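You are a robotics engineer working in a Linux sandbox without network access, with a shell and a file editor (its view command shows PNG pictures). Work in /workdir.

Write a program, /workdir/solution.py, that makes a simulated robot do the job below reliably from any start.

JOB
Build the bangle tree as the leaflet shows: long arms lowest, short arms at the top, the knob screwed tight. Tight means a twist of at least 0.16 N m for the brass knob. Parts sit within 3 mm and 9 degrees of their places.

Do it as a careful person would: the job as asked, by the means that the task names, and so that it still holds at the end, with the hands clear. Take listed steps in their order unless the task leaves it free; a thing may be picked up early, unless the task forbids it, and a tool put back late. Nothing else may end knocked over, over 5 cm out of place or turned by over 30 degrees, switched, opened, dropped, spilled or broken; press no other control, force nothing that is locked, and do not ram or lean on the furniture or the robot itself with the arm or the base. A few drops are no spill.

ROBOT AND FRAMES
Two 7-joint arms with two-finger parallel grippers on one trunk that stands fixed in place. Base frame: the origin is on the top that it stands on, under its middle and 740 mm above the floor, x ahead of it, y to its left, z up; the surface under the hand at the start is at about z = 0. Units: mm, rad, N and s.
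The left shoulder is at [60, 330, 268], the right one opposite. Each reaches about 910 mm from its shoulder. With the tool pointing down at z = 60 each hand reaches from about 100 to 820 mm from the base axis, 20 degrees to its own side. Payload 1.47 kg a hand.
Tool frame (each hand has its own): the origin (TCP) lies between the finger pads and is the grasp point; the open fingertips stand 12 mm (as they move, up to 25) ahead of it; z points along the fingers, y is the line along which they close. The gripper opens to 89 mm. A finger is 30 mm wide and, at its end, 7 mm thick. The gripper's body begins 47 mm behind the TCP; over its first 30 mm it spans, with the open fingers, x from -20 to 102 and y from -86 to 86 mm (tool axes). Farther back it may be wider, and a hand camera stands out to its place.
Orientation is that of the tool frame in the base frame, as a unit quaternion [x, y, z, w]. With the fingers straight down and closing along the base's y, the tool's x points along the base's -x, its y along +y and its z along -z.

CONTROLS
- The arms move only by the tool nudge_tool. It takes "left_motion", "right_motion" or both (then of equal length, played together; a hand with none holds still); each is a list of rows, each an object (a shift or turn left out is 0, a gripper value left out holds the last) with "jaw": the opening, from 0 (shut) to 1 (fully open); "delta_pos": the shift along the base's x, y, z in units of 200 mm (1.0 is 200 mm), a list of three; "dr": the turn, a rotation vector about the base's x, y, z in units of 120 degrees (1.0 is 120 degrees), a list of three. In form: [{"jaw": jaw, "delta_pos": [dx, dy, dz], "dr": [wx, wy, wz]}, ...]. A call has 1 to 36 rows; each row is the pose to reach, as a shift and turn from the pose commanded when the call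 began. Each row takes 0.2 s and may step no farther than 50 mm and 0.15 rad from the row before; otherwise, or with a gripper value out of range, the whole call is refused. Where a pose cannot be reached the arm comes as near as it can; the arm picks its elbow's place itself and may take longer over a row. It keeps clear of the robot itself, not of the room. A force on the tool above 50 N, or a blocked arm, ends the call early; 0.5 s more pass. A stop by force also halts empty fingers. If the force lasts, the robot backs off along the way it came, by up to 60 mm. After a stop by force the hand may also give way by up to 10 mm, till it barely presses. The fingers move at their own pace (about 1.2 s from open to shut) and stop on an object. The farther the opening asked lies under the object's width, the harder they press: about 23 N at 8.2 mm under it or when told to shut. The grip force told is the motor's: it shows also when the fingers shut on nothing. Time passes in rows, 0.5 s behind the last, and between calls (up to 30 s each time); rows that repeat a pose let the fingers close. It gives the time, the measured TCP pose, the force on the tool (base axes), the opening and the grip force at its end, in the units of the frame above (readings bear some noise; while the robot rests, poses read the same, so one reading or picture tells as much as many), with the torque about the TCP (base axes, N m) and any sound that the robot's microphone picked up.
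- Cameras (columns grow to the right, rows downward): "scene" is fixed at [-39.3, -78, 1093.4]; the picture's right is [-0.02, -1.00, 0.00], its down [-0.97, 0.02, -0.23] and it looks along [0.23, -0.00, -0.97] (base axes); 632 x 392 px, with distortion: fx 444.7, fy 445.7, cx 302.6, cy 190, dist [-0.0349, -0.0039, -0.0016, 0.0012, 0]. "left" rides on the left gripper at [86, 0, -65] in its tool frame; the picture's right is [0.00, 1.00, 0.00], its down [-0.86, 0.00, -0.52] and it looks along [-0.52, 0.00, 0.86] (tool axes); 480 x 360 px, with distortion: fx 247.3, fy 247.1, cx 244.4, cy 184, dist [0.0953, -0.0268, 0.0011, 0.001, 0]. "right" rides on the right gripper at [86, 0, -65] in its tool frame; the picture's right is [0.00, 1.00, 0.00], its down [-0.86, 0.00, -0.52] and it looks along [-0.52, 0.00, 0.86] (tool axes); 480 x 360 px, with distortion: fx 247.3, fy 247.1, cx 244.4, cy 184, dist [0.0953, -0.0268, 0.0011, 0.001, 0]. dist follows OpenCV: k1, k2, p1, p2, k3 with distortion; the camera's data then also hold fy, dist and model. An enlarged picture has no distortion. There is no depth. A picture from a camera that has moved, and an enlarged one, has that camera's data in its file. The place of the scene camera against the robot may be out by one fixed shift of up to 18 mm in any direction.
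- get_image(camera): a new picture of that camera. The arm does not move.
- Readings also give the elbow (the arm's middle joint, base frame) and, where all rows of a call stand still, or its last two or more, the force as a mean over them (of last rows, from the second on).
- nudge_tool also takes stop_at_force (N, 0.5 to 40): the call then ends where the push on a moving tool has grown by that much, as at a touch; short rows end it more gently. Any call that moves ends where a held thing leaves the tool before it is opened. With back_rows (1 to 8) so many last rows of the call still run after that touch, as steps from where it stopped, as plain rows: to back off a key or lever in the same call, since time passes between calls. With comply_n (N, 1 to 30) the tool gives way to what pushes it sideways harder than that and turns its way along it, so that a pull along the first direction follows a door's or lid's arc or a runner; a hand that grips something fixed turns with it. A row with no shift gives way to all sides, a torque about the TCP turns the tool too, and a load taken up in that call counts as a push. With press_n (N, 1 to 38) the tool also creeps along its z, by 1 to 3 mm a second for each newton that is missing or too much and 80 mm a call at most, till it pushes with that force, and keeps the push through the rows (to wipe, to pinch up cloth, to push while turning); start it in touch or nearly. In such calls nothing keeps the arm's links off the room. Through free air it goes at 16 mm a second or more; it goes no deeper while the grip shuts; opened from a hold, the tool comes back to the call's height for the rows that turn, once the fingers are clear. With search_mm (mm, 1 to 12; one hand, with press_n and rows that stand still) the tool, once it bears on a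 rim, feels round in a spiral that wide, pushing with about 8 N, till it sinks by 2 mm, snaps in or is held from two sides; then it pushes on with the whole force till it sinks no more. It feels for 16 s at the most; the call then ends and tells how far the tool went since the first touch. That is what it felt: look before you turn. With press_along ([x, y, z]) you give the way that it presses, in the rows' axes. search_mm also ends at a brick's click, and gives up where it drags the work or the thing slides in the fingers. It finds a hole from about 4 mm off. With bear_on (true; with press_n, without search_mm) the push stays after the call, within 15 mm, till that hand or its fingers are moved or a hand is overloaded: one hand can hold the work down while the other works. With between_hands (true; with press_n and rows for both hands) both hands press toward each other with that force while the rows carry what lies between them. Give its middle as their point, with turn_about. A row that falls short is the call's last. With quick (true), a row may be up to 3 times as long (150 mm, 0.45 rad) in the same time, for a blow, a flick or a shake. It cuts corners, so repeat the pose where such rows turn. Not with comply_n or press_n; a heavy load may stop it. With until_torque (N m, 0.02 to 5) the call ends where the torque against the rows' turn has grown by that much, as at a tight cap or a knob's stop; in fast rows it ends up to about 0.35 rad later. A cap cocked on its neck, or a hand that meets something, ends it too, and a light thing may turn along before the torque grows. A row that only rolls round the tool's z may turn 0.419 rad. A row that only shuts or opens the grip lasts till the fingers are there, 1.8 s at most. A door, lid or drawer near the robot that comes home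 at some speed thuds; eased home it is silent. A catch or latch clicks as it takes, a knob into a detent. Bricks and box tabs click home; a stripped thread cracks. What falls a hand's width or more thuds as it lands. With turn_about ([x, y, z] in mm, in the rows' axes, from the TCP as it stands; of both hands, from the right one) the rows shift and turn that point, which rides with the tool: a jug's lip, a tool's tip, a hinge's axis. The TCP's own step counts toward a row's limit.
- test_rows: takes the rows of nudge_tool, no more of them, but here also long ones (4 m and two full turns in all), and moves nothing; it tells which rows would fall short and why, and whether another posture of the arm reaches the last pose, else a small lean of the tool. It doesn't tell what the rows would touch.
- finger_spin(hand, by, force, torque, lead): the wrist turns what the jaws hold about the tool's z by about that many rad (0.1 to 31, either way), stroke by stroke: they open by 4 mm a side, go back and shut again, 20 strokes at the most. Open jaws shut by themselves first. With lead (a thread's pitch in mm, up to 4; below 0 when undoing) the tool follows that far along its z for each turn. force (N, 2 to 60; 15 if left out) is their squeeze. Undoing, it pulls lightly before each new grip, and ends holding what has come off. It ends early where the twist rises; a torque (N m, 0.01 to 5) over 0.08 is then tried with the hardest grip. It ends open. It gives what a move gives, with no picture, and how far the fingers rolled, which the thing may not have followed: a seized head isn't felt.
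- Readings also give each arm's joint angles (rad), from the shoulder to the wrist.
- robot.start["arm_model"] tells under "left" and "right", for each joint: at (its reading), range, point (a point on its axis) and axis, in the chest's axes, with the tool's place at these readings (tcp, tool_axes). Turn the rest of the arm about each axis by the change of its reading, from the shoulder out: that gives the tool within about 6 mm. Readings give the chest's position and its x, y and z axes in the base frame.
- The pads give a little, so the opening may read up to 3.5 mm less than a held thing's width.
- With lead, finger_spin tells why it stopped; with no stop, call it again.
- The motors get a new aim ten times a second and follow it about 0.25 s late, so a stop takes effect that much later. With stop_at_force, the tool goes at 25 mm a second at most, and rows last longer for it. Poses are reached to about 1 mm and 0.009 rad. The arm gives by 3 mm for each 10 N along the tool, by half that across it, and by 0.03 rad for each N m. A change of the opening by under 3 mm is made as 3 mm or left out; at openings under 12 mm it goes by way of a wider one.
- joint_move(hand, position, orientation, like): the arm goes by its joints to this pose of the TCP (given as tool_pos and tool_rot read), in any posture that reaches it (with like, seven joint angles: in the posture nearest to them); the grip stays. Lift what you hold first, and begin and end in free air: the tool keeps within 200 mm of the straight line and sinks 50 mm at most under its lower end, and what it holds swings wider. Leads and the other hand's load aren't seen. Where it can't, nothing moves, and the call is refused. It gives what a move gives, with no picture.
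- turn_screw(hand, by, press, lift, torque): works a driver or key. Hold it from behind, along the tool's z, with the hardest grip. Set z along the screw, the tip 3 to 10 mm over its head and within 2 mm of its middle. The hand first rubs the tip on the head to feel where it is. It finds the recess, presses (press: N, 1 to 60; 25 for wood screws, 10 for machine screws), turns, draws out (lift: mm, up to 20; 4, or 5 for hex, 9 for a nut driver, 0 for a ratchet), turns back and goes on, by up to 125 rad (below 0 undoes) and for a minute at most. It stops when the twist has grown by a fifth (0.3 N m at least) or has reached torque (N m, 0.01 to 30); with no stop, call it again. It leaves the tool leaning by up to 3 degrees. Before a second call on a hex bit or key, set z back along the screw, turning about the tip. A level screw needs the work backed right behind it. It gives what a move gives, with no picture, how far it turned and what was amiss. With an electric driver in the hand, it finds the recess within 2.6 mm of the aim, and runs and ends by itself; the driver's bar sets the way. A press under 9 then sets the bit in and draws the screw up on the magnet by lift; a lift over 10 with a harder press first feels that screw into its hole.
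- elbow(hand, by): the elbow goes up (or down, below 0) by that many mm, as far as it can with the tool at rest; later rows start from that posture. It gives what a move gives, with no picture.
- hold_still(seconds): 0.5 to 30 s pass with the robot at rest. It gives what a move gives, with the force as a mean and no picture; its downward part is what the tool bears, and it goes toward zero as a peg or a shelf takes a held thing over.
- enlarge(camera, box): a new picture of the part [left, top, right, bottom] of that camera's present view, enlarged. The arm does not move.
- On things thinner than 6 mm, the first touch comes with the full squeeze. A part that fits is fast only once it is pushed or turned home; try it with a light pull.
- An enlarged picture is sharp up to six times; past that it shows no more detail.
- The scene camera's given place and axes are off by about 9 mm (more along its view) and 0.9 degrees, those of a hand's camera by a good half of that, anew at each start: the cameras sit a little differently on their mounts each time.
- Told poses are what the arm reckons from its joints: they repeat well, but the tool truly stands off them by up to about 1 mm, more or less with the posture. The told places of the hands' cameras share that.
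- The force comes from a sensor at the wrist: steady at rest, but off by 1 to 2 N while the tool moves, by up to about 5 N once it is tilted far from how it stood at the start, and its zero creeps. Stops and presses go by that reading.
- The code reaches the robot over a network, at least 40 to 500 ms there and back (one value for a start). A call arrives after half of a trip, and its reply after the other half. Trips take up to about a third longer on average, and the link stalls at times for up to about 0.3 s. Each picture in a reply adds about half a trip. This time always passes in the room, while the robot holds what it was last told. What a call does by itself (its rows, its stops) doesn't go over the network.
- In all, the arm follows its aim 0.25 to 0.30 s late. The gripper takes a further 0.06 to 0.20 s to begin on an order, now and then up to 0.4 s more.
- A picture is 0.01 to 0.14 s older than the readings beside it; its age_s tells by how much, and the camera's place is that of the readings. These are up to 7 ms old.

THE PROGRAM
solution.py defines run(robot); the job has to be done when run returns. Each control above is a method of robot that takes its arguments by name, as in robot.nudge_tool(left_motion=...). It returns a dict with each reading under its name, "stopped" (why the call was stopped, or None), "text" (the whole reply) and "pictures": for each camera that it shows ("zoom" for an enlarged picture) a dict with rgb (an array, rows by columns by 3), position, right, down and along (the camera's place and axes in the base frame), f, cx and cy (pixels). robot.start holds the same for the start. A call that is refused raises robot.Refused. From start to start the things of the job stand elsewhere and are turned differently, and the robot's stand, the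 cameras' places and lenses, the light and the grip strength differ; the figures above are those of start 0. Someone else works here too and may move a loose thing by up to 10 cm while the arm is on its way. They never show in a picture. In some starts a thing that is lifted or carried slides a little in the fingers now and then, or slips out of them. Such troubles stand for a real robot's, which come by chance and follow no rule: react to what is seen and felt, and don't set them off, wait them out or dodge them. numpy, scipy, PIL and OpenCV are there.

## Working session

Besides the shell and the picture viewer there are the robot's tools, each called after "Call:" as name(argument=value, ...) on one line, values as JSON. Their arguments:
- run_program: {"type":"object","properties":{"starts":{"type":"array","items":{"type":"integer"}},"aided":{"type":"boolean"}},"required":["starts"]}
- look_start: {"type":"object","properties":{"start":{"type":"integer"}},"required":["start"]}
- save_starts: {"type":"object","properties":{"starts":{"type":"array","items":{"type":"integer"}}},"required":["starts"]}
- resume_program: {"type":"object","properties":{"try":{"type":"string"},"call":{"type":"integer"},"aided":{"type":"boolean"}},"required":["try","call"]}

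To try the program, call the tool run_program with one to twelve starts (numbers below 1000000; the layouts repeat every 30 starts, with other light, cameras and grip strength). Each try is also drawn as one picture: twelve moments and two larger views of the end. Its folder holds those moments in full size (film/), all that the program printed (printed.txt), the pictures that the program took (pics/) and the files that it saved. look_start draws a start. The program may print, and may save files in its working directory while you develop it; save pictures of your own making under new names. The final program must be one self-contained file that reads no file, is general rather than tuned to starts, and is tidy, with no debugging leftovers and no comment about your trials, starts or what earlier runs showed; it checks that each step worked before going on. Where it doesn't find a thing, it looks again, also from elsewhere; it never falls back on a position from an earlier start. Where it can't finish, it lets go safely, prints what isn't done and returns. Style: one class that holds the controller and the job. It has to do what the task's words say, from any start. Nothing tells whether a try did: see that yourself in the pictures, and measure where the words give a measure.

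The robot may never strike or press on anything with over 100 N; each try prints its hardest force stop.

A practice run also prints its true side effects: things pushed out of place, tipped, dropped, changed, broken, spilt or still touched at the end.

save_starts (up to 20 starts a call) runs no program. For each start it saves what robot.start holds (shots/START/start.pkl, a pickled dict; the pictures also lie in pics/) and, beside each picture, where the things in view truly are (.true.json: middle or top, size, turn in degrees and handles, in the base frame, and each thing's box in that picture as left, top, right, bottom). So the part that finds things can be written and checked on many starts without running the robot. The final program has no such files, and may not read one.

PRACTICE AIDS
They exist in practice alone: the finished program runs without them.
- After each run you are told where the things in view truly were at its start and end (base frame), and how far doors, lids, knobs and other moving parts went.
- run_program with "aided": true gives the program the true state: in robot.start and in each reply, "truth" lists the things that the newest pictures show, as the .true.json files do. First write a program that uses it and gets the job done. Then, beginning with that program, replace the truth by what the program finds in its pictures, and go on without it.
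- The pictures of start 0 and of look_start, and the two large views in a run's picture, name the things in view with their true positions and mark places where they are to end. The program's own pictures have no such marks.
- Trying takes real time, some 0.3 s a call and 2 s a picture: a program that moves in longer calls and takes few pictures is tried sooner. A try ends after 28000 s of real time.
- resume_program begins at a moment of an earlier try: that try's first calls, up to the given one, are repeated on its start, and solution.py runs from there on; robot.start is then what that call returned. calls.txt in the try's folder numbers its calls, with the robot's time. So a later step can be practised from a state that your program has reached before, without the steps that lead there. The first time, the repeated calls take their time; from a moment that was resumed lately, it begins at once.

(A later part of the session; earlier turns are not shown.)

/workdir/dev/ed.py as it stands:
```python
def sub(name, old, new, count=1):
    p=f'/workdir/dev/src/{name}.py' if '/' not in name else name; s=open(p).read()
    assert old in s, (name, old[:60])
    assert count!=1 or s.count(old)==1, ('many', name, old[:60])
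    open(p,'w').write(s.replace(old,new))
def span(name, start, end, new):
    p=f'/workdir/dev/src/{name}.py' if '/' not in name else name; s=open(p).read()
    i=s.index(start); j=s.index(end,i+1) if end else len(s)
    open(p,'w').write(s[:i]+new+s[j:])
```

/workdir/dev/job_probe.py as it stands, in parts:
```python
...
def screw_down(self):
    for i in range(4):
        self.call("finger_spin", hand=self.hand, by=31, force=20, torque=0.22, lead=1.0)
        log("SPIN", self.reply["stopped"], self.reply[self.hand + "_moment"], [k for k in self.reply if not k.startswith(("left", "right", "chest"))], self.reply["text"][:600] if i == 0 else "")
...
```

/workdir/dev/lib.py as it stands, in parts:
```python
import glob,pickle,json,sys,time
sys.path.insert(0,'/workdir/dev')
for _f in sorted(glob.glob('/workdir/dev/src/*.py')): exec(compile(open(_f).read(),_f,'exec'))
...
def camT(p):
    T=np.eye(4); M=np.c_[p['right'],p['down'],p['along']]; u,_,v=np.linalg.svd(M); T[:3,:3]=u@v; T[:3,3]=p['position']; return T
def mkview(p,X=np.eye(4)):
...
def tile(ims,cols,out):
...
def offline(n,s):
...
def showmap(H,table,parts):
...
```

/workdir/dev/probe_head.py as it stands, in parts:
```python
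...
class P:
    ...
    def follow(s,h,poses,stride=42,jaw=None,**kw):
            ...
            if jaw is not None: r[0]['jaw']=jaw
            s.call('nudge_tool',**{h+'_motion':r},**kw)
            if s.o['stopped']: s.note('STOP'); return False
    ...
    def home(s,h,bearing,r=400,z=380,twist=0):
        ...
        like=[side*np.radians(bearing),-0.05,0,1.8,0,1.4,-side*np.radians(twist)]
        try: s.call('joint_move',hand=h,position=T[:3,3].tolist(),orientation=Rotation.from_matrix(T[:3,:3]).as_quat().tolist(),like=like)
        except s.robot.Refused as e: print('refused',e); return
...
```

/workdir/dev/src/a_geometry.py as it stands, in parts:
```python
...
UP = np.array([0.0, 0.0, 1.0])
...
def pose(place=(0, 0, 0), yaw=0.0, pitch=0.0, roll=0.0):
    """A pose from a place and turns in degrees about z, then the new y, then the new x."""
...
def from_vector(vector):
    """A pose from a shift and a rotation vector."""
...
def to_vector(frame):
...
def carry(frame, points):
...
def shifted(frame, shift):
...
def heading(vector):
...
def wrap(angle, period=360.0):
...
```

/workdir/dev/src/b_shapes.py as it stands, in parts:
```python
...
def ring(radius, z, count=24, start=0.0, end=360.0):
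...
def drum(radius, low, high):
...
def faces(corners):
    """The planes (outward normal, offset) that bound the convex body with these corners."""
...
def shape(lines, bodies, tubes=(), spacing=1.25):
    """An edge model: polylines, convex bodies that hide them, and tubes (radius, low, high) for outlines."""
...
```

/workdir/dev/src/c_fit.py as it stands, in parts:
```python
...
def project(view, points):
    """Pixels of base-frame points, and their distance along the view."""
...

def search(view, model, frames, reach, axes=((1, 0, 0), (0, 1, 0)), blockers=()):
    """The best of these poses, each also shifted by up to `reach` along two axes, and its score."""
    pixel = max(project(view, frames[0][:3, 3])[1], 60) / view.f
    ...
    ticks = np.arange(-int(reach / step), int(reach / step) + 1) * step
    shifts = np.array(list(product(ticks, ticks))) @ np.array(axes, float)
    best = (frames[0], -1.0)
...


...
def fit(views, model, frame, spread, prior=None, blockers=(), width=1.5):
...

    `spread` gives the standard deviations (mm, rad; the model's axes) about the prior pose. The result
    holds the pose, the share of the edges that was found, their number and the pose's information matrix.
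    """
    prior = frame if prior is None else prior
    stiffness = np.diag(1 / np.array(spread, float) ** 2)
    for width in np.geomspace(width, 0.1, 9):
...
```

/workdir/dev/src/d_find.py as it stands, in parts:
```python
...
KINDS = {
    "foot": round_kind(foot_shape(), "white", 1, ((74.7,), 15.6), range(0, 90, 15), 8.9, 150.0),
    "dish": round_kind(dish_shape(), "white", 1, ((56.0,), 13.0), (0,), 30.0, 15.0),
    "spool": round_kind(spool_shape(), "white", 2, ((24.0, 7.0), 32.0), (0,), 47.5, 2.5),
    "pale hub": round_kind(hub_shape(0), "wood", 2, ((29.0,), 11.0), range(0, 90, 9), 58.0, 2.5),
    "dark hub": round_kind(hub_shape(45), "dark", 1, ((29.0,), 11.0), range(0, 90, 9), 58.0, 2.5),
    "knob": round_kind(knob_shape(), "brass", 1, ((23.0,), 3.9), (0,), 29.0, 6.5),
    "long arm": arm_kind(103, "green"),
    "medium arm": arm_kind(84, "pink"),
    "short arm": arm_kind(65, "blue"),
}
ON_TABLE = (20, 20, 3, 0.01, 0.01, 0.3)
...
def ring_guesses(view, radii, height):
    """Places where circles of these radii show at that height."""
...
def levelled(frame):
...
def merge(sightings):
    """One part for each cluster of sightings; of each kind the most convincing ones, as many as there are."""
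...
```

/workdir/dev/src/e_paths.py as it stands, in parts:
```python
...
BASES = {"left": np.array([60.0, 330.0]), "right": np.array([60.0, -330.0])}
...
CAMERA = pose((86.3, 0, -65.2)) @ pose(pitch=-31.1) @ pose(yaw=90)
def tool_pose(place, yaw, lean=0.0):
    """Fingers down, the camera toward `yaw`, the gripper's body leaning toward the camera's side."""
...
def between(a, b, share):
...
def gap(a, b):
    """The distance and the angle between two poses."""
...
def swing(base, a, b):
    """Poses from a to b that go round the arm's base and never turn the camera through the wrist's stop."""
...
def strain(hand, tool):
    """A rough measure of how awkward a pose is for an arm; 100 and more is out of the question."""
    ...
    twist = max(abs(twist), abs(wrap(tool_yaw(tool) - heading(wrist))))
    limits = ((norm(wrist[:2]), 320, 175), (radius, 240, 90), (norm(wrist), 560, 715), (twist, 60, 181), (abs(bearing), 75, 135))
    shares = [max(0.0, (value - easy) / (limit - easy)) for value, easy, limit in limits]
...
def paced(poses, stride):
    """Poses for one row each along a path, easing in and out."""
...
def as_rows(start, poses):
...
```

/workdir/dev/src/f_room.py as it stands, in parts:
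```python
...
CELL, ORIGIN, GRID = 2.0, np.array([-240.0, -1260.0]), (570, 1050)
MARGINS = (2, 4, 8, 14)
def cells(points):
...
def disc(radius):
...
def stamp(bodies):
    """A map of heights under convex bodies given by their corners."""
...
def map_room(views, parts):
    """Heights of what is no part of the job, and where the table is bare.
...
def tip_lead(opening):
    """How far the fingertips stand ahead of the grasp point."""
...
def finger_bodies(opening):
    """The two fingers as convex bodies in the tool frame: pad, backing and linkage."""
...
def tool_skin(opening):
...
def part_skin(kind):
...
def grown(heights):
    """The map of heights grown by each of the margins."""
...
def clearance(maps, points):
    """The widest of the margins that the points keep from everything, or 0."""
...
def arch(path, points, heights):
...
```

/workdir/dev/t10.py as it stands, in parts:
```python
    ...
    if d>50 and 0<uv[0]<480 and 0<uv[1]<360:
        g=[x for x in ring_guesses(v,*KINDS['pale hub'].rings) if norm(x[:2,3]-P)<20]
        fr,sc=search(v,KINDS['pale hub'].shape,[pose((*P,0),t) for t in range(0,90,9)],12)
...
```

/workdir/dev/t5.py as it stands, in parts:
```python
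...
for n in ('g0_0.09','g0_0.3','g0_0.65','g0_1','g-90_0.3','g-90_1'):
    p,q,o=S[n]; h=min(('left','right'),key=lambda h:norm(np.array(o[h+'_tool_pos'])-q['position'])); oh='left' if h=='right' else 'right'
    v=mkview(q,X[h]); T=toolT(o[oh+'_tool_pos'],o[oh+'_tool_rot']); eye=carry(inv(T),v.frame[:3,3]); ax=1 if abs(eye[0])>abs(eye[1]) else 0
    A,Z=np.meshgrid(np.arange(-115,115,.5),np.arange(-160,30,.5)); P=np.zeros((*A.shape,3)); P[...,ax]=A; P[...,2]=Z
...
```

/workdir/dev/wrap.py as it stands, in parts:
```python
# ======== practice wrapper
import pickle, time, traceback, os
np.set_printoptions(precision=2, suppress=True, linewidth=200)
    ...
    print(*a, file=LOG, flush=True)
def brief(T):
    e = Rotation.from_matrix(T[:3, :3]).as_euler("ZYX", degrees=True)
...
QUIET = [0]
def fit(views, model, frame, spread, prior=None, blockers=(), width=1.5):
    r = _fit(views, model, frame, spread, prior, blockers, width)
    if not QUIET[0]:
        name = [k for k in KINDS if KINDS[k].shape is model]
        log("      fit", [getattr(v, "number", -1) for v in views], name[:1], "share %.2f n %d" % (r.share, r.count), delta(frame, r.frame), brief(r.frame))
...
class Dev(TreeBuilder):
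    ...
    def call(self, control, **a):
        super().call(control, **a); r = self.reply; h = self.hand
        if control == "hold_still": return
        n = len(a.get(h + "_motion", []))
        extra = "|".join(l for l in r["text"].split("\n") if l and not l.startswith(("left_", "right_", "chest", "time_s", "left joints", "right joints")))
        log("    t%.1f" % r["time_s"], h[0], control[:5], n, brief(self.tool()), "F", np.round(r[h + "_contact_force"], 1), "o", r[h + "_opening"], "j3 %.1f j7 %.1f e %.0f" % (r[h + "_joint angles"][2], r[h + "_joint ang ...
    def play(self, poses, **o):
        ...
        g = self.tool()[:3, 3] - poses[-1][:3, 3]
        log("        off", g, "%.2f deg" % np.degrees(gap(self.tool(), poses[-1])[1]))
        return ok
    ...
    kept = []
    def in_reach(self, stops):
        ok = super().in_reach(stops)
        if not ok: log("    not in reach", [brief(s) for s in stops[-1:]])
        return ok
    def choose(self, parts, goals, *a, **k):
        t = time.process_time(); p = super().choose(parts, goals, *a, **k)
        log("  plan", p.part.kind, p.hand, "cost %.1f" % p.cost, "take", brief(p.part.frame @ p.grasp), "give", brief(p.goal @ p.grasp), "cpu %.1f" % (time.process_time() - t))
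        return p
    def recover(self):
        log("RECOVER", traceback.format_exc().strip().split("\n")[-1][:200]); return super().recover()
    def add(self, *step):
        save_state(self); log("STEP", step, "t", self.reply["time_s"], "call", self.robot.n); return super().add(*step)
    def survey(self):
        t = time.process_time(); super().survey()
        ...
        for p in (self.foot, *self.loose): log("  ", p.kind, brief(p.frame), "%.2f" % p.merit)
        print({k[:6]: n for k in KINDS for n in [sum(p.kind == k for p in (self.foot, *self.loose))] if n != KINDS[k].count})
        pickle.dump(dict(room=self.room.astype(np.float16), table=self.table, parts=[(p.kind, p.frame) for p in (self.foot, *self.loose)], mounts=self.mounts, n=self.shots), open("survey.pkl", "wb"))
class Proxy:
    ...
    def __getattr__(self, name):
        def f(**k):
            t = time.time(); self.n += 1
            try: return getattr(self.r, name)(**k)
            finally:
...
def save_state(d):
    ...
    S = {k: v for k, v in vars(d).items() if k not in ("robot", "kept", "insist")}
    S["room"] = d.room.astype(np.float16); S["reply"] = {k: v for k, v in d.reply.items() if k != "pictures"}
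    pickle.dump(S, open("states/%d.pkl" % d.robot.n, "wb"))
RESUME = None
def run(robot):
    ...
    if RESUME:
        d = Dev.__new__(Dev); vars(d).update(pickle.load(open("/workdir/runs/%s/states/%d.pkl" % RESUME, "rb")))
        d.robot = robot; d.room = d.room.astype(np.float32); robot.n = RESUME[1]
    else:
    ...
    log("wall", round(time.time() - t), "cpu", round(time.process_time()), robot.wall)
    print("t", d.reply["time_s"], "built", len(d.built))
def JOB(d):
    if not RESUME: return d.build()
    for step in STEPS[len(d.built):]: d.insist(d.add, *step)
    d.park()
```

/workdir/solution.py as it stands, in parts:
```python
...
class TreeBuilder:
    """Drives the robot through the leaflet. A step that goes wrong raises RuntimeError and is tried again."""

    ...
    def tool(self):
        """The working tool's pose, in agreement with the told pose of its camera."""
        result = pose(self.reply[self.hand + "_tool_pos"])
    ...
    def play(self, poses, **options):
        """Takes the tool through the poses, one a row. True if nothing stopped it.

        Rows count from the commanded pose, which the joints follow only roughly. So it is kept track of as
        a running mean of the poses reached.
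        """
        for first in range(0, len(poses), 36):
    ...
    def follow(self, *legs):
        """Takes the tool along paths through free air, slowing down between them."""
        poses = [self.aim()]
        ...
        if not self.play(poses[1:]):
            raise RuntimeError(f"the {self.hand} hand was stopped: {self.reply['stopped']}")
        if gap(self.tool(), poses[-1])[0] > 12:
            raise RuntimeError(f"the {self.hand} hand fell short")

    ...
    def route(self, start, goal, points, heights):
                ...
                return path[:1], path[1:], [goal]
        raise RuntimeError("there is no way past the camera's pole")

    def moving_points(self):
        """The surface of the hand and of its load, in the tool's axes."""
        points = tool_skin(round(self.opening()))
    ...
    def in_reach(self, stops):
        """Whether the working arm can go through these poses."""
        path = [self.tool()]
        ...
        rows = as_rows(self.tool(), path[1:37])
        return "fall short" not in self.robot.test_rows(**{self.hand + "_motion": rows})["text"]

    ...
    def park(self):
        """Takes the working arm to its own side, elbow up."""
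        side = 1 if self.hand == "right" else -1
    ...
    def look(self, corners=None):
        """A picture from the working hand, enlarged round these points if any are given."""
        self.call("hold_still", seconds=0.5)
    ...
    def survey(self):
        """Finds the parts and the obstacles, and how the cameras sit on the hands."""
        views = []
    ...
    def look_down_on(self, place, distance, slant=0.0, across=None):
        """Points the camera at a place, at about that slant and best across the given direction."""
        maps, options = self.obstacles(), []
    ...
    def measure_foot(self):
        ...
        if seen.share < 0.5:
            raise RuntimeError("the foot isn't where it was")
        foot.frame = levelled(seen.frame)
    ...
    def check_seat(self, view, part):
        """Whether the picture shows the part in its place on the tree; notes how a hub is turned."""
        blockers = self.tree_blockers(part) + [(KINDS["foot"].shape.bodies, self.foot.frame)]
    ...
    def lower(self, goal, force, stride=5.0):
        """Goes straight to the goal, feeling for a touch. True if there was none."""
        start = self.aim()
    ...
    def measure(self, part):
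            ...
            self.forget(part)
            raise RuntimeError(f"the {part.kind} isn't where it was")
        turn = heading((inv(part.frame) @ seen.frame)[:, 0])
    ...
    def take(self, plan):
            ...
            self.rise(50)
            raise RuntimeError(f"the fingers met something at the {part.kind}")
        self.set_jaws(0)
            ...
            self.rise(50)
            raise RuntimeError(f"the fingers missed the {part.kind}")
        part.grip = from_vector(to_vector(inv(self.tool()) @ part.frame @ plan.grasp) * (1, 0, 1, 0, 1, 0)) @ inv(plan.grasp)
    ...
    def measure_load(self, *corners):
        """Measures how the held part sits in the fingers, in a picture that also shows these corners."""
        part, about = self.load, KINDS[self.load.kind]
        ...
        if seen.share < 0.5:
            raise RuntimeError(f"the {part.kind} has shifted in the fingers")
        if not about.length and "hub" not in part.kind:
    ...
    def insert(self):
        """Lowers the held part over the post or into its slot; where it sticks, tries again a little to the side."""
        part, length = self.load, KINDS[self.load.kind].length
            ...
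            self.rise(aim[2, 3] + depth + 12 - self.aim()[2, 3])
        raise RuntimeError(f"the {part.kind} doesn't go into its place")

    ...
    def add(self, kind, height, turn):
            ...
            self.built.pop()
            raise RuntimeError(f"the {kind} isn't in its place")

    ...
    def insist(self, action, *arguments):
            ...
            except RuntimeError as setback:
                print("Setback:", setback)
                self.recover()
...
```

View /workdir/pics/a.png

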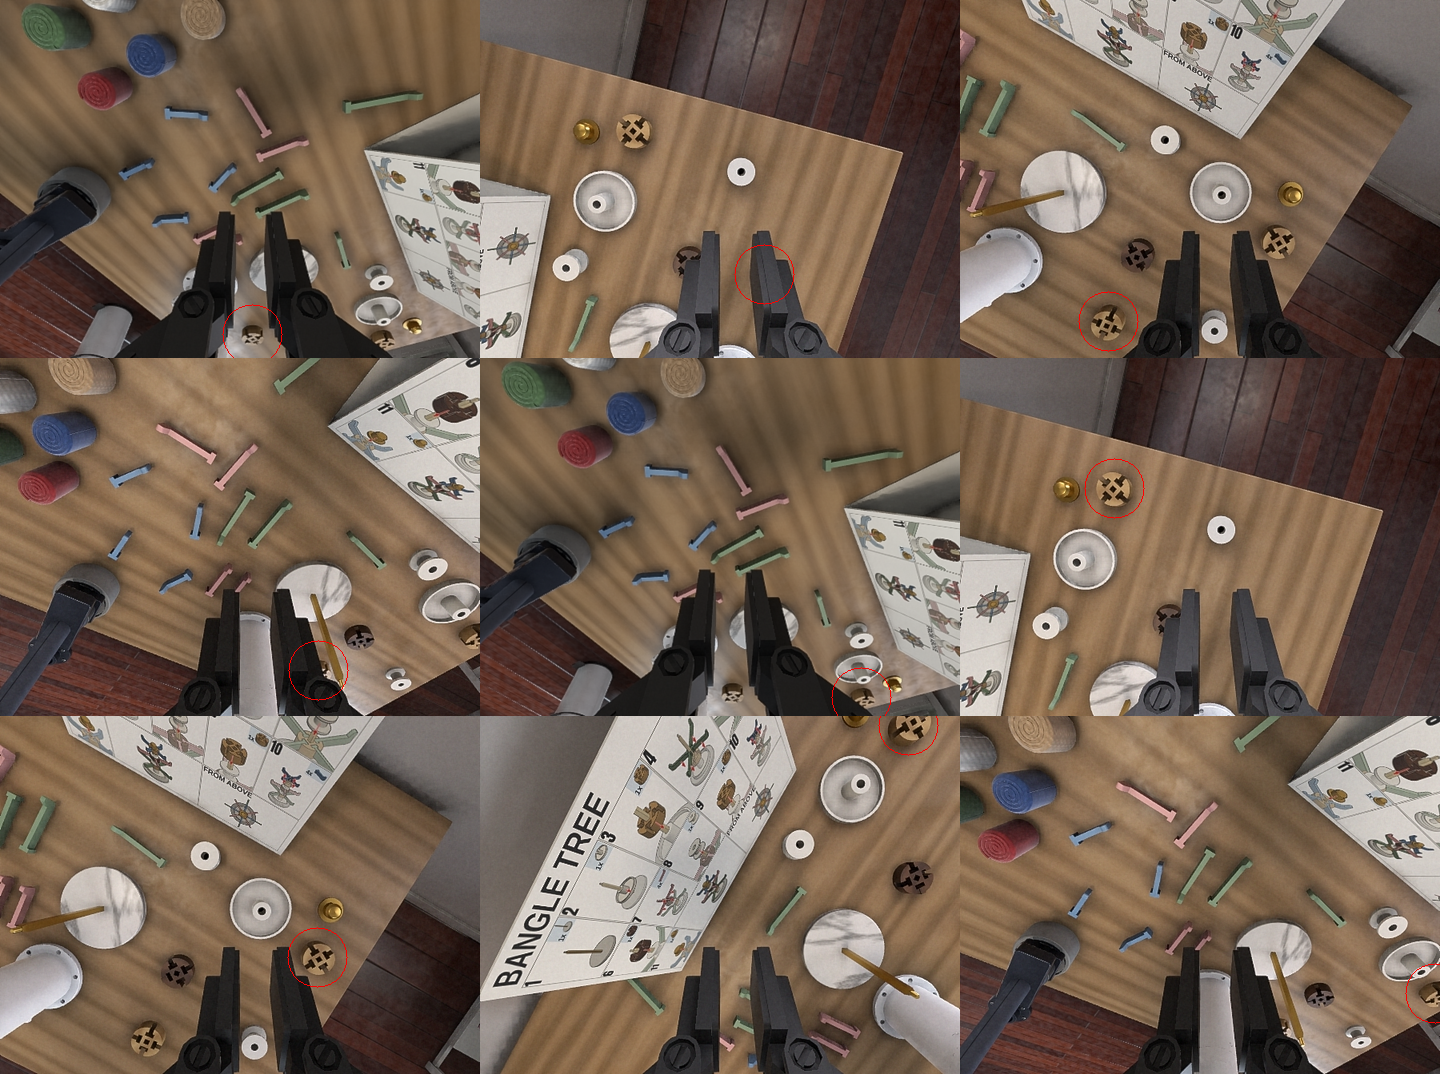

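```bash
cd /workdir; grep -h "STOP\|stopped in" runs/022_start16/log.txt | cut -c1-110; cp dev/src/g_job.py dev/g_job_v1.py; cat > dev/src/g_job.py <<'E'
# ------------------------------------------------------------------ the job

POST_TOP, SLOT_RADIUS, SLOT_DEPTH, THREAD_DEPTH = 196.0, 11.4, 18.0, 7.0
FULL_OPENING, GRASP_ROOM, RELEASE_ROOM = 89.0, 14.0, 9.0
KNOB_TORQUE = 0.23
# Where the hands survey the table from: radius, bearing, height and twist about the arm's base, and lean.
STATIONS = {"left": [(400, 10, 380, -60, -25), (420, -25, 380, 40, -25),
                     *[(440, -50, 330, twist, 0) for twist in (110, 0, -110)], (380, -66, 380, -20, -25)],
            "right": [(340, -90, 360, 90, -10), (380, -75, 380, 0, -25), (400, -40, 380, 70, -25), (400, 0, 380, -60, -25),
                      *[(380, 35, 330, twist, 0) for twist in (-110, 0, 110)], (340, 60, 380, 10, -25)]}
ROBOT = [drum(22, 0, 1100), drum(58, 0, 16), *[carry(pose((*base, 0)), drum(64, 0, 330)) for base in BASES.values()]]
# Costs for choosing among moves: by the margin kept from obstacles, and for a stop on the table on the way.
CROWDING = dict(zip((0, *MARGINS), (100, 6, 2.5, 0.8, 0)))
DETOUR = 3.0


def slots(kind):
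    """The four poses of an arm in the axes of its hub."""
    return [pose(yaw=yaw) @ pose((SLOT_RADIUS + KINDS[kind].length / 2, 0, 22 - SLOT_DEPTH)) for yaw in range(0, 360, 90)]


def tier(hub, arm, height, turn):
    seat = pose((0, 0, height), turn)
    return [(hub, seat), *[(arm, seat @ slot) for slot in slots(arm)]]


# The steps of the leaflet: each part with its pose in the foot's axes.
TREE = [("dish", pose(16 * UP)), *tier("pale hub", "long arm", 56, 0),
        ("spool", pose(78 * UP)), *tier("dark hub", "medium arm", 110, 45),
        ("spool", pose(132 * UP)), *tier("pale hub", "short arm", 164, 0), ("knob", pose(186 * UP))]


def pieces(kind, frame):
    return [carry(frame, piece) for piece in KINDS[kind].shape.pieces]


@lru_cache(None)
def grasps(kind, for_tree):
    """Poses of the tool on a part, in the part's axes, and for each a cost for being less than ideal.

    An arm is taken close to its head for the slot, since a longer lever would turn it between the fingers.
    """
    about = KINDS[kind]
    places, yaws, leans = [(0, 0)], range(0, 360, 15), (0, 15, 24, 32, 40, -20)
    if about.length:
        yaws, leans = (0, 180), (0, 12, 24, -15, -30)
        places = [(place, abs(place) / 30) for place in np.linspace(-1, 1, 5) * (about.length / 2 - 22)]
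        if for_tree:
            places = [(36 + more - about.length / 2, more / 10) for more in (0, 6, 12)]
    elif kind == "foot":
        yaws = range(0, 360, 90)
    elif kind == "knob" and for_tree:
        leans = (0,)
    poses, costs = [], []
    for (place, cost), yaw, lean in product(places, yaws, leans):
        tip = tool_pose((place, 0, about.floor + 15.5 * abs(np.sin(np.radians(lean)))), yaw, lean)
        poses.append(tip @ pose(-tip_lead(about.width) * UP))
        costs.append([cost + abs(lean) / 30])
    return poses, np.array(costs)


class TreeBuilder:
    """Drives the robot through the leaflet. A step that goes wrong raises RuntimeError and is tried again."""

    def __init__(self, robot):
        self.robot, self.reply = robot, robot.start
        self.lenses = {hand: robot.start["pictures"][hand] for hand in BASES}
        self.mounts = {hand: np.eye(4) for hand in BASES}
        self.offsets = {hand: np.eye(4) for hand in BASES}
        self.hand, self.aims, self.barred = "right", {}, []
        self.foot, self.load, self.loose, self.built = None, None, [], []
        self.room, self.table, self.reserved, self.site_ready = stamp(ROBOT), None, stamp([]), False

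    # -------------------------------------------------------------- moving

    def call(self, control, **arguments):
        try:
            self.reply = getattr(self.robot, control)(**arguments)
        except self.robot.Refused as refusal:
            raise RuntimeError(f"{control} was refused: {refusal}") from refusal

    def tool(self):
        """The working tool's pose, in agreement with the told pose of its camera."""
        result = pose(self.reply[self.hand + "_tool_pos"])
        result[:3, :3] = Rotation.from_quat(self.reply[self.hand + "_tool_rot"]).as_matrix()
        return result @ self.offsets[self.hand]

    def aim(self):
        return self.aims.get(self.hand, self.tool())

    def force(self):
        return np.array(self.reply[self.hand + "_contact_force"])

    def opening(self):
        return self.reply[self.hand + "_opening"]

    def set_jaws(self, opening):
        self.call("nudge_tool", **{self.hand + "_motion": [{"jaw": min(opening / FULL_OPENING, 1.0)}]})

    def play(self, poses, **options):
        """Takes the tool through the poses, one a row. True if nothing stopped it.

        Rows count from the commanded pose, which the joints follow only roughly. So it is kept track of as
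        a running mean of the poses reached.
        """
        for first in range(0, len(poses), 36):
            rows = poses[first:first + 36]
            self.call("nudge_tool", **{self.hand + "_motion": as_rows(self.aim(), rows)}, **options)
            self.aims[self.hand] = between(rows[-1], self.tool(), 1.0 if self.reply["stopped"] else 0.5)
            if self.reply["stopped"]:
                return False
        return True

    def follow(self, *legs):
        """Takes the tool along paths through free air, slowing down between them."""
        poses = [self.aim()]
        for leg in legs:
            poses += paced([poses[-1], *leg], 40)
        if not self.play(poses[1:]):
            raise RuntimeError(f"the {self.hand} hand was stopped: {self.reply['stopped']}")
        if gap(self.tool(), poses[-1])[0] > 12:
            self.barred.append((self.hand, poses[-1]))
            raise RuntimeError(f"the {self.hand} hand fell short")

    def rise(self, distance):
        if distance > 1:
            self.follow([shifted(self.aim(), distance * UP)])

    def lower(self, goal, force, stride):
        """Goes straight to the goal, feeling for a touch. True if there was none."""
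        start = self.aim()
        count = int(gap(start, goal)[0] / stride) + 1
        return self.play([between(start, goal, (i + 1) / count) for i in range(count)], stop_at_force=force)

    def moving_points(self):
        """The surface of the hand and of its load, in the tool's axes."""
        points = tool_skin(round(self.opening()))
        return np.r_[points, carry(self.load.grip, part_skin(self.load.kind))] if self.load else points

    def travel(self, goal):
        """Goes to the goal over everything; near the camera's pole the hand turns only ahead of it."""
        start, points, heights = self.aim(), self.moving_points(), self.obstacles()[-1]
        for detours in product((0, 130), repeat=2):
            stops = [start, shifted(start, (detours[0], 0, 0)), shifted(goal, (detours[1], 0, 0)), goal]
            legs = [swing(BASES[self.hand], a, b) for a, b in zip(stops, stops[1:]) if a is stops[1] or gap(a, b)[0] > 1]
            path = arch([start, *sum(legs, [])], points, heights)
            if max(tool[2, 3] for tool in path) < 600:
                return self.follow(path[:1], path[1:], [goal])
        self.barred.append((self.hand, goal))
        raise RuntimeError("there is no way past the camera's pole")

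    def in_reach(self, stops):
        """Whether the working arm can go through these poses."""
        path = [self.tool()]
        for stop in stops:
            path += swing(BASES[self.hand], path[-1], stop)[::-12][::-1]
        rows = as_rows(self.tool(), path[1:37])
        return "fall short" not in self.robot.test_rows(**{self.hand + "_motion": rows})["text"]

    def station(self, radius, bearing, height, twist, lean=0.0):
        return tool_pose(carry(pose((*BASES[self.hand], height), bearing), (radius, 0, 0)), bearing + twist, lean)

    def park(self):
        """Takes the working arm to its own side, elbow up."""
        goal = self.station(330, -95 if self.hand == "right" else 95, 400, 0)
        if gap(self.tool(), goal)[0] < 10:
            return
        if self.tool()[2, 3] < 390:
            self.play(paced([self.aim(), shifted(self.aim(), (400 - self.tool()[2, 3]) * UP)], 40))
        self.call("joint_move", hand=self.hand, position=goal[:3, 3].tolist(),
                  orientation=Rotation.from_matrix(goal[:3, :3]).as_quat().tolist(), like=[-1.66, -0.05, 0, 1.8, 0, 1.4, 0])
        self.aims[self.hand] = goal @ self.offsets[self.hand]

    def use(self, hand):
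        if hand != self.hand:
            self.park()
            self.hand = hand

    # -------------------------------------------------------------- what is where

    def placed(self, part):
        """The pose of a part in its seat on the tree."""
        return self.foot.frame @ part.seat

    def hub(self):
        return [part for part in self.built if "hub" in part.kind][-1]

    def forget(self, part):
        self.loose = [other for other in self.loose if other is not part]

    def missing(self):
        known = [part.kind for part in (self.foot, self.load, *self.loose, *self.built) if part]
        return [kind for kind in KINDS if known.count(kind) < KINDS[kind].count]

    def heights(self, without=None):
        standing = [pieces(part.kind, part.frame) for part in (self.foot, *self.loose) if part and part is not without]
        standing += [pieces(part.kind, self.placed(part)) for part in self.built]
        return np.maximum(self.room, stamp(sum(standing, [])))

    def obstacles(self, without=None):
        return grown(self.heights(without))

    def tree_blockers(self, without=None):
        """The bodies of the tree, which hide what is behind them."""
        parts = [(part.kind, self.placed(part)) for part in self.built if part is not without]
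        return [(KINDS[kind].shape.bodies, frame) for kind, frame in [("foot", self.foot.frame), *parts]]

    def foot_model(self):
        """The edges of the foot and its post, hidden in places by the parts on it."""
        model = Record(**vars(KINDS["foot"].shape))
        model.bodies = model.bodies + [faces(piece) for part in self.built for piece in pieces(part.kind, part.seat)]
        return model

    # -------------------------------------------------------------- looking

    def look(self, corners=None):
        """A picture from the working hand, enlarged round these points if any are given."""
        self.call("hold_still", seconds=0.5)
        lens = self.lenses[self.hand]
        size = np.array(lens["rgb"].shape[1::-1], float)
        middle, half = size / 2, size / 2
        if corners is not None:
            camera = Record(frame=self.tool() @ CAMERA @ self.mounts[self.hand], f=lens["f"], centre=(lens["cx"], lens["cy"]))
            pixels = project(camera, corners)[0].clip(0, size)
            half = half * np.clip(max((np.ptp(pixels, axis=0) + 30) / size), 1 / 6, 1)
            middle = np.clip((pixels.min(0) + pixels.max(0)) / 2, half, size - half)
        picture = self.robot.enlarge(camera=self.hand, box=np.r_[middle - half, middle + half].tolist())["pictures"]["zoom"]
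        told = pose(picture["position"])
        told[:3, :3] = Rotation.from_matrix(np.c_[picture["right"], picture["down"], picture["along"]]).as_matrix()
        drift = inv(self.tool()) @ told @ inv(CAMERA)
        self.aims[self.hand], self.offsets[self.hand] = self.aim() @ drift, self.offsets[self.hand] @ drift
        fingers = [faces(body) for body in finger_bodies(self.opening())]
        return Record(rgb=picture["rgb"], f=picture["f"], centre=np.array([picture["cx"], picture["cy"]]), hand=self.hand,
                      frame=told @ self.mounts[self.hand], fields={}, blockers=[(fingers, self.tool())])

    def look_down_on(self, place, distance, slant=0.0, across=None):
        """Points the camera at a place, at about that slant and best across the given direction."""
        maps, points, options = self.obstacles(), self.moving_points(), []
        for yaw, lean in product(range(0, 360, 20), (-31, -18, -5, 8)):
            tool = tool_pose((0, 0, 0), yaw, lean)
            tool = shifted(tool, place - carry(tool @ CAMERA, distance * UP))
            cost = self.effort(self.hand, tool) + abs(lean + 31 - slant) / 12 + gap(self.tool(), tool)[1] / 3
            cost += 0 if across is None else 4 * (tool[:3, 1] @ np.cross(across, UP)) ** 4
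            options.append((cost + CROWDING[clearance(maps, carry(tool, points))], tool))
        for cost, tool in sorted(options, key=lambda option: option[0])[:8]:
            if cost < 100 and self.in_reach([tool]):
                self.travel(tool)
                return True
        return False

    def station_views(self, more_twist=0):
        for hand in sorted(BASES, key=lambda hand: hand != self.hand):
            self.use(hand)
            self.set_jaws(14)
            for radius, bearing, height, twist, lean in STATIONS[hand]:
                self.travel(self.station(radius, bearing, height, twist - more_twist * np.sign(twist or 1), lean))
                yield self.look()

    def views_around(self, place):
        """Pictures from ever farther above a place, then, with an empty hand, from all over the table."""
        for distance in (340, 460):
            if self.look_down_on(place * (1, 1, 0), distance):
                view = self.look()
                view.blockers += [(KINDS[self.load.kind].shape.bodies, self.tool() @ self.load.grip)] if self.load else []
                yield view
        if not self.load:
            yield from self.station_views(60)
            yield from self.station_views()

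    def survey(self):
        """Finds the parts and the obstacles, and how the cameras sit on the hands."""
        self.use("left")
        views = list(self.station_views())
        parts = merge([seen for view in views for seen in spot(view, KINDS)])
        if not any(part.kind == "foot" for part in parts):
            views += self.station_views(60)
            parts = merge([seen for view in views for seen in spot(view, KINDS)])
        if not any(part.kind == "foot" for part in parts):
            raise RuntimeError("the foot is nowhere to be seen")
        for _ in range(3):
            for hand, correction in calibrate(views, parts).items():
                self.mounts[hand] = self.mounts[hand] @ correction
                for view in views:
                    view.frame = view.frame @ correction if view.hand == hand else view.frame
        for part in parts:
            sightings = [recognise(view, part.kind, [part.frame], 14) for view in views]
            part.frame = levelled(max(filter(None, sightings), key=lambda seen: seen.merit, default=part).frame)
        self.foot, *self.loose = parts
        for view in views:
            self.take_stock(view, self.missing())
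        room, self.table = map_room(views, [self.foot, *self.loose])
        self.room = np.maximum(self.room, room)
        self.measure_foot()

    def take_stock(self, view, kinds):
        """Notes the loose parts of these kinds in a picture; one in a new place replaces a near one that is gone."""
        view.blockers += self.tree_blockers()
        for seen in merge(spot(view, set(kinds) - {"foot"})):
            others = sorted(self.loose, key=lambda part: gap(part.frame, seen.frame)[0])
            alike = [part for part in others if part.kind == seen.kind and gap(part.frame, seen.frame)[0] < 120]
            if others and gap(others[0].frame, seen.frame)[0] < 16:
                others[0].frame = seen.frame if others[0].kind == seen.kind else others[0].frame
            elif seen.kind in self.missing():
                self.loose.append(seen)
            elif gone := [part for part in alike if not recognise(view, part.kind, [part.frame], 6)]:
                gone[0].frame = seen.frame

    def find_parts(self, place):
        """Looks at what lies round a place, and farther off while a part is missing."""
        for count, view in enumerate(self.views_around(place)):
            self.take_stock(view, self.missing() if count else KINDS)
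            if not self.missing():
                break

    def find_foot(self):
        """Makes sure of where the foot stands, and looks for it if it is gone."""
        foot, model = self.foot, self.foot_model()
        for view in self.views_around(foot.frame[:3, 3]):
            turned = [guess @ pose(yaw=heading(foot.frame[:, 0])) for guess in ring_guesses(view, *KINDS["foot"].rings)]
            for guess in [foot.frame, *turned]:
                frame, score = search(view, model, [guess], 8)
                seen = fit([view], model, frame, ON_TABLE, width=2.5)
                if score > 0.4 and seen.share > 0.55 and seen.count > 60:
                    moved, foot.frame = gap(foot.frame, seen.frame)[0], levelled(seen.frame)
                    self.site_ready &= moved < 20
                    return self.measure_foot()
        raise RuntimeError("the foot is nowhere to be seen")

    def measure_foot(self):
        """Measures the foot from above, and the turn of its post while that shows."""
        foot, model = self.foot, self.foot_model()
        if not self.load:
            self.use(min(BASES, key=lambda hand: norm(foot.frame[:2, 3] - BASES[hand]) - 150 * (hand == self.hand)))
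        if not self.look_down_on(carry(foot.frame, 130 * UP), 230):
            raise RuntimeError("no pose gives a view of the foot")
        held = [(KINDS[self.load.kind].shape.bodies, self.tool() @ self.load.grip)] if self.load else []
        view = self.look(carry(foot.frame, drum(95, 0, 20)))
        frame, _ = search(view, model, [foot.frame], 12, held)
        close = self.look(carry(frame, drum(8, 170, POST_TOP)))
        if all(part.seat[2, 3] < 160 for part in self.built):
            frame, _ = search(close, model, [frame @ pose(yaw=turn) for turn in range(-45, 45, 5)], 2, held)
        seen = fit([view, close], model, frame, (5, 5, 0.1, 0.001, 0.001, 0.1), held)
        if seen.share < 0.5:
            raise RuntimeError("the foot isn't where it was")
        foot.frame = levelled(seen.frame)

    def measure(self, part):
        """Measures a part on the table from where the hand is. True if it lies about as it was thought to."""
        about = KINDS[part.kind]
        model = self.foot_model() if part is self.foot else about.shape
        view = self.look(carry(part.frame, model.corners * (1.2, 1.2, 1)))
        view.blockers += [] if part is self.foot else self.tree_blockers()
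        turns = (0, 180, -4, 176, 4, 184) if about.length else about.turns if "hub" in part.kind else (0,)
        frame, _ = search(view, model, [levelled(part.frame) @ pose(yaw=turn) for turn in turns], 6)
        seen = fit([view], model, frame, (5, 5, 1, 0.001, 0.001, 0.1))
        if seen.share < 0.55:
            self.forget(part)
            raise RuntimeError(f"the {part.kind} isn't where it was")
        turn = heading((inv(part.frame) @ seen.frame)[:, 0])
        turn = turn if about.length else wrap(turn, 90) * ("hub" in part.kind)
        before, part.frame = part.frame, pose(seen.frame[:3, 3], heading(part.frame[:, 0]) + turn)
        return gap(before, part.frame)[0] < 4 and abs(turn) < 6

    def measure_load(self, *corners):
        """Measures how the held part sits in the fingers, in a picture that also shows these corners."""
        part, about = self.load, KINDS[self.load.kind]
        view = self.look(np.vstack([carry(self.tool() @ part.grip, about.shape.corners), *corners]))
        held = self.tool() @ part.grip
        spread = (0.08, 0.5, 1.5, 0.001, 0.03, 0.001) if about.length else (1, 1, 1, 0.01, 0.01, 0.05)
        spread = (0.3, 0.3, 1, 0.001, 0.001, 0.05) if part.kind == "knob" else spread
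        seen = fit([view], about.shape, held, spread, self.tree_blockers(), width=2)
        if seen.share < 0.5:
            raise RuntimeError(f"the {part.kind} has shifted in the fingers")
        if not about.length and "hub" not in part.kind:
            seen.frame = seen.frame @ pose(yaw=-heading((inv(held) @ seen.frame)[:, 0]))
        part.grip = inv(self.tool()) @ seen.frame
        view.blockers.append((about.shape.bodies, seen.frame))
        return view

    def sight(self, height):
        """Looks at the held part and its seat from both sides, at that height. Returns the tool's pose at the seat."""
        part, maps, views = self.load, self.obstacles(), []
        if KINDS[part.kind].length or part.kind == "knob":
            model, target, blockers = KINDS[self.hub().kind].shape, self.placed(self.hub()), self.tree_blockers(self.hub())
            focus = model.corners
        else:
            model, target, blockers, focus = self.foot_model(), self.foot.frame, [], drum(10, POST_TOP - 70, POST_TOP)
        seat = self.placed(part) @ inv(part.grip)
        for side in (-55, 55):
            stop = shifted(seat, height * UP + seat[:3, 1] * side)
            if clearance(maps, carry(stop, self.moving_points())):
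                self.follow([stop])
                views.append(self.measure_load(carry(target, focus)))
        found = fit(views, model, target, (1, 1, 0.5, 0.001, 0.001, 0.01), blockers)
        if found.share < 0.5:
            raise RuntimeError("the tree isn't where it was")
        return found.frame @ inv(target) @ self.placed(part) @ inv(part.grip)

    def check_seat(self, view, part):
        """Whether the picture shows the part in its place on the tree; notes how a hub is turned."""
        about, frame, blockers = KINDS[part.kind], self.placed(part), self.tree_blockers(part)
        guesses = [frame]
        if about.length:
            rim = pose((29 - SLOT_RADIUS - about.length / 2, 0, 0))
            guesses = [frame @ rim @ pose(pitch=droop) @ inv(rim) for droop in range(8)]
        guess, _ = search(view, about.shape, guesses, 1, blockers)
        seen = fit([view], about.shape, guess, (1, 1, 1, 0.01, 0.02, 0.05), blockers)
        if "hub" in part.kind and seen.share > 0.5:
            part.seat = pose(part.seat[:3, 3], heading((inv(self.foot.frame) @ seen.frame)[:, 0]))
        inner_end = (-about.length / 2, 0, 0)
        return seen.share > 0.5 and norm(carry(frame, inner_end) - carry(seen.frame, inner_end)) < 2.8

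    def inspect_tree(self, slant):
        """Looks at the tree from aside, and notes where it stands. True if the newest part is in its place."""
        foot, model, newest = self.foot, self.foot_model(), self.built[-1]
        across = self.placed(newest)[:3, 0] if KINDS[newest.kind].length else None
        self.look_down_on(carry(foot.frame, (60 + newest.seat[2, 3] / 2) * UP), 230, slant, across)
        view = self.look(carry(foot.frame, np.r_[drum(80, 0, 16), drum(115, 60, 90), ring(75, POST_TOP + 17)]))
        frame, _ = search(view, model, [foot.frame], 12)
        seen = fit([view], model, frame, (3, 3, 0.7, 0.001, 0.001, 0.002))
        if seen.share < 0.5:
            return False
        foot.frame = pose((*seen.frame[:2, 3], 0), heading(foot.frame[:, 0]))
        view.frame = shifted(view.frame, -seen.frame[2, 3] * UP)
        if KINDS[newest.kind].length:
            self.check_seat(view, self.hub())
        return self.check_seat(view, newest)

    # -------------------------------------------------------------- planning

    def is_barred(self, hand, tool):
        return any(hand == other and norm(tool[:3, 3] - bad[:3, 3]) < 15 and gap(tool, bad)[1] < 0.2 for other, bad in self.barred)

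    def effort(self, hand, tool):
        return strain(hand, tool) + 100 * self.is_barred(hand, tool)

    def rate(self, part, frames, choices, room, maps):
        """The cost of the tool's pose, by the part's frame, the grasp and the hand, with the fingers open by `room`."""
        points, known = tool_skin(round(KINDS[part.kind].width + room)), {}

        def cost(tool):
            key = (tool.round(2) + 0.0).tobytes()
            if key not in known:
                efforts = np.array([self.effort(hand, tool) for hand in BASES])
                known[key] = efforts + (CROWDING[clearance(maps, carry(tool, points))] if efforts.min() < 100 else 0)
            return known[key]

        return np.array([[cost(frame @ grasp) for grasp in choices] for frame in frames]).reshape(-1, len(choices), len(BASES))

    def plans(self, part, goals, for_tree, extra=0.0):
        """Ways to bring the part to one of the goals."""
        choices, costs = grasps(part.kind, for_tree)
        maps, hands = self.obstacles(part), list(BASES)
        costs = costs + extra + [1.5 * (hand != self.hand) for hand in hands]
        costs = costs + self.rate(part, [part.frame], choices, GRASP_ROOM, maps) + self.rate(part, goals, choices, RELEASE_ROOM, maps)
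        return [Record(cost=costs[goal, grasp, hand], part=part, goal=goals[goal], grasp=choices[grasp], hand=hands[hand],
                       for_tree=for_tree) for goal, grasp, hand in np.argwhere(costs < 100)]

    def spots(self, part):
        """Poses on the bare table, clear of everything and of the tree to come, where the part could be put down."""
        free = self.table & (self.heights(part) == 0) & (self.reserved == 0)
        margins = CELL * cv2.distanceTransform(free.astype(np.uint8), cv2.DIST_L2, 5)
        places = np.array(list(product(range(120, 600, 35), range(-900, 700, 35))), float)
        margins = margins[cells(places)] - norm(KINDS[part.kind].shape.corners[:, :2], axis=1).max()
        radii = np.min([norm(places - base, axis=1) for base in BASES.values()], 0)
        costs = norm(places - part.frame[:2, 3], axis=1) + 1.3 * norm(places - self.foot.frame[:2, 3], axis=1)
        costs += 8 * np.maximum(0, 45 - margins) + 4 * np.maximum(0, np.abs(radii - 380) - 100)
        best = [place for place in np.argsort(costs) if margins[place] > 14][:14]
        step = 45 if KINDS[part.kind].length else 90
        return [pose((*places[place], 0), heading(part.frame[:, 0]) + turn) for place in best for turn in range(0, 360, step)]

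    def detours(self, part, giving):
        """Ways to put the part down where it is easier to take, given the costs at the tree by grasp and hand."""
        spots, (choices, costs) = self.spots(part), grasps(part.kind, True)
        maps = grown(np.maximum(self.heights(part), self.reserved))
        onward = (costs + giving + self.rate(part, spots, choices, GRASP_ROOM, maps)).min((1, 2), keepdims=True)
        return self.plans(part, spots, False, onward + DETOUR)

    def choose(self, plans, limit=100):
        """The best of the plans that the arms can carry out, or None. Poses out of reach are barred."""
        tries = 0
        for plan in sorted(plans, key=lambda plan: plan.cost):
            take, give = plan.part.frame @ plan.grasp, plan.goal @ plan.grasp
            if plan.cost > limit or tries > 15:
                break
            if self.is_barred(plan.hand, take) or self.is_barred(plan.hand, give):
                continue
            self.use(plan.hand)
            over, above = shifted(take, 100 * UP), shifted(give, max(POST_TOP + 20 - plan.goal[2, 3], 40) * UP)
            if self.in_reach([over, take, over, above, give]):
                return plan
            self.barred.append((plan.hand, give if self.in_reach([over, take]) else take))
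            tries += 1
        return None

    def choose_site(self):
        """Where to build: where the foot stands if a hand gets all round it there, else the nearest such place."""
        here = self.foot.frame[:2, 3]
        places = here + np.array(list(product(range(-300, 301, 10), repeat=2)), float)
        margins = CELL * cv2.distanceTransform((self.room == 0).astype(np.uint8), cv2.DIST_L2, 5)[cells(places)]
        radii = np.min([norm(places - base, axis=1) for base in BASES.values()], 0)
        lengths = norm(places - here, axis=1)
        costs = (np.maximum(0, 335 - radii) / 14) ** 2 + (np.maximum(0, radii - 480) / 30) ** 2 + (np.maximum(0, 175 - margins) / 16) ** 2
        costs += lengths / 60 + 6 * (lengths > 0) + 100 * (places[:, 0] < 200)
        for share in np.linspace(0.3, 1, 8):
            stops = here + share * (places - here)
            costs += 100 * (lengths > 0) * (cv2.erode((self.table & (self.room == 0)).astype(np.uint8), disc(40))[cells(stops)] == 0)
        for part in self.loose:
            along = np.clip((places - here) @ (part.frame[:2, 3] - here) / np.maximum(lengths, 1) ** 2, 0, 1)
            size = norm(KINDS[part.kind].shape.corners[:, :2], axis=1).max()
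            costs += 1.5 * (norm(here + along[:, None] * (places - here) - part.frame[:2, 3], axis=1) < 90 + size)
        return shifted(self.foot.frame, (*(places[costs.argmin()] - here), 0))

    def in_the_way(self, part, way):
        """Whether the part lies on the foot's way, or would be hard to take beside the finished tree."""
        if clearance(way, carry(part.frame, part_skin(part.kind))) < 8:
            return True
        choices, costs = grasps(part.kind, True)
        now, later = (self.rate(part, [part.frame], choices, GRASP_ROOM, grown(np.maximum(self.heights(part), more)))
                      for more in (0, self.reserved))
        return part.kind != "dish" and (costs + later).min() > min((costs + now).min(), 100) + 2.5

    # -------------------------------------------------------------- handling

    def holding(self):
        return abs(self.opening() - KINDS[self.load.kind].width) < 3.5

    def take(self, plan):
        """Grips the part. False if it lies otherwise than planned for."""
        part, width = plan.part, KINDS[plan.part.kind].width
        self.set_jaws(width + GRASP_ROOM)
        self.travel(shifted(part.frame @ plan.grasp, 55 * UP))
        if not self.measure(part):
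            return False
        goal = levelled(part.frame) @ plan.grasp
        self.follow([shifted(goal, 35 * UP)])
        if not self.lower(goal, 6, 5):
            self.barred.append((self.hand, goal))
            raise RuntimeError(f"the fingers met something at the {part.kind}")
        self.set_jaws(0)
        if abs(self.opening() - width) > 3.5:
            self.set_jaws(width + GRASP_ROOM)
            raise RuntimeError(f"the fingers missed the {part.kind}")
        error = to_vector(inv(self.tool()) @ part.frame @ plan.grasp)
        part.grip = from_vector(error * (1, 0, 1, 0, 1, 0)) @ inv(plan.grasp)
        self.forget(part)
        self.load = part
        return True

    def release(self):
        self.set_jaws(KINDS[self.load.kind].width + RELEASE_ROOM)
        self.load = None
        self.rise(30)

    def set_down(self, place):
        part = self.load
        goal = levelled(place) @ inv(part.grip)
        self.travel(shifted(goal, 20 * UP))
        self.lower(shifted(goal, -2 * UP), 4, 2)
        if self.tool()[2, 3] > goal[2, 3] + 14:
            self.barred.append((self.hand, goal))
            raise RuntimeError(f"the {part.kind} met something on the table")
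        part.frame = levelled(self.tool() @ part.grip)
        self.loose.append(part)
        self.release()

    def put_back(self):
        """Puts the held part down where it came from, or else at a free spot."""
        part, maps, grasp = self.load, self.obstacles(), inv(self.load.grip)
        places = [levelled(part.frame), *self.spots(part)]
        costs = self.rate(part, places, [grasp], RELEASE_ROOM, maps)[:, 0, list(BASES).index(self.hand)]
        costs[0] += -8 if clearance(maps, carry(places[0], part_skin(part.kind))) else 100
        for index in np.argsort(costs)[:10]:
            if costs[index] < 90 and self.in_reach([shifted(places[index] @ grasp, 100 * UP), places[index] @ grasp]):
                return self.set_down(places[index])
        raise RuntimeError(f"there is no place to put the {part.kind} down")

    def move_foot(self, site):
        """Carries the foot by its post, just clear of the table."""
        plan = self.choose(self.plans(self.foot, [site @ pose(yaw=turn) for turn in (0, -20, 20)], False, np.c_[0, 1, 1].T[:, None]))
        if not plan:
            raise RuntimeError("no way was found to move the foot")
        if self.take(plan):
            try:
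                self.follow([shifted(self.aim(), 10 * UP)], [shifted(plan.goal @ inv(self.foot.grip), 10 * UP)])
            finally:
                self.lower(shifted(self.aim(), -13 * UP), 6, 1)
                self.foot.frame = levelled(self.tool() @ self.foot.grip)
                self.release()
            self.measure_foot()

    def prepare_site(self):
        """Clears the place where the tree is to stand and, if the foot has to be moved there, its way."""
        site = self.choose_site() if len(self.built) < 3 else self.foot.frame
        moving = gap(site, self.foot.frame)[0] > 5
        way = stamp([np.r_[carry(site, drum(76, 0, 50)), carry(self.foot.frame, drum(76, 0, 50))]] * moving)
        tree = [piece for kind, seat in [("foot", np.eye(4)), *TREE] for piece in pieces(kind, site @ seat)]
        self.reserved = np.maximum(way, stamp(tree + [carry(site, drum(118, 0, 90))] * moving))
        giving = [strain(hand, tool_pose((*site[:2, 3], 150), heading(site[:2, 3] - base))) for hand, base in BASES.items()]
        for _ in self.loose[:]:
            parts = [part for part in self.loose if self.in_the_way(part, grown(way))]
            plan = next(filter(None, (self.choose(self.detours(part, giving)) for part in parts)), None)
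            if not plan:
                break
            if self.take(plan):
                self.set_down(plan.goal)
        if moving:
            if any(clearance(grown(way), carry(part.frame, part_skin(part.kind))) < 4 for part in self.loose):
                raise RuntimeError("the foot's way can't be cleared")
            self.move_foot(site)
        self.site_ready = gap(site, self.foot.frame)[0] < 10

    def press_down(self, height, stride):
        """Goes down to that height, and after each touch gives way to what pushes sideways. True if it got there."""
        rest = self.force()
        for _ in range(3):
            if self.lower(shifted(self.aim(), (height - self.aim()[2, 3]) * UP), 3, stride):
                return True
            if not self.holding():
                break
            push = (self.force() - rest) * (1, 1, 0)
            self.play([shifted(self.aim(), 0.6 * push / max(norm(push), 1) + UP)])
            stride = min(stride, 2)
        return False

    def insert(self):
        """Lowers the held part over the post or into its slot; where it sticks, tries again a little to the side."""
        part, length = self.load, KINDS[self.load.kind].length
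        depth = SLOT_DEPTH if length else POST_TOP - part.seat[2, 3]
        hover, bottom = depth + (22 if length else 14), THREAD_DEPTH * (part.kind == "knob")
        self.travel(shifted(self.placed(part) @ inv(part.grip), hover * UP))
        for bias in (0, 0.9, -0.9):
            aim = self.sight(hover)
            aim = shifted(aim, bias * np.cross(aim[:3, 1], UP))
            self.follow([shifted(aim, (hover - 4) * UP)], [shifted(aim, (depth + 5) * UP)])
            self.follow([shifted(aim, (depth + 1.5) * UP)])
            stages = [(depth - 20, 1.2), (3, 5)] if depth > 30 else [(bottom + 3, 1.2)]
            if all(self.press_down(aim[2, 3] + height, stride) for height, stride in stages):
                self.lower(shifted(self.aim(), -4.5 * UP), 4, 1)
            if not self.holding():
                return
            if length:
                self.measure_load()
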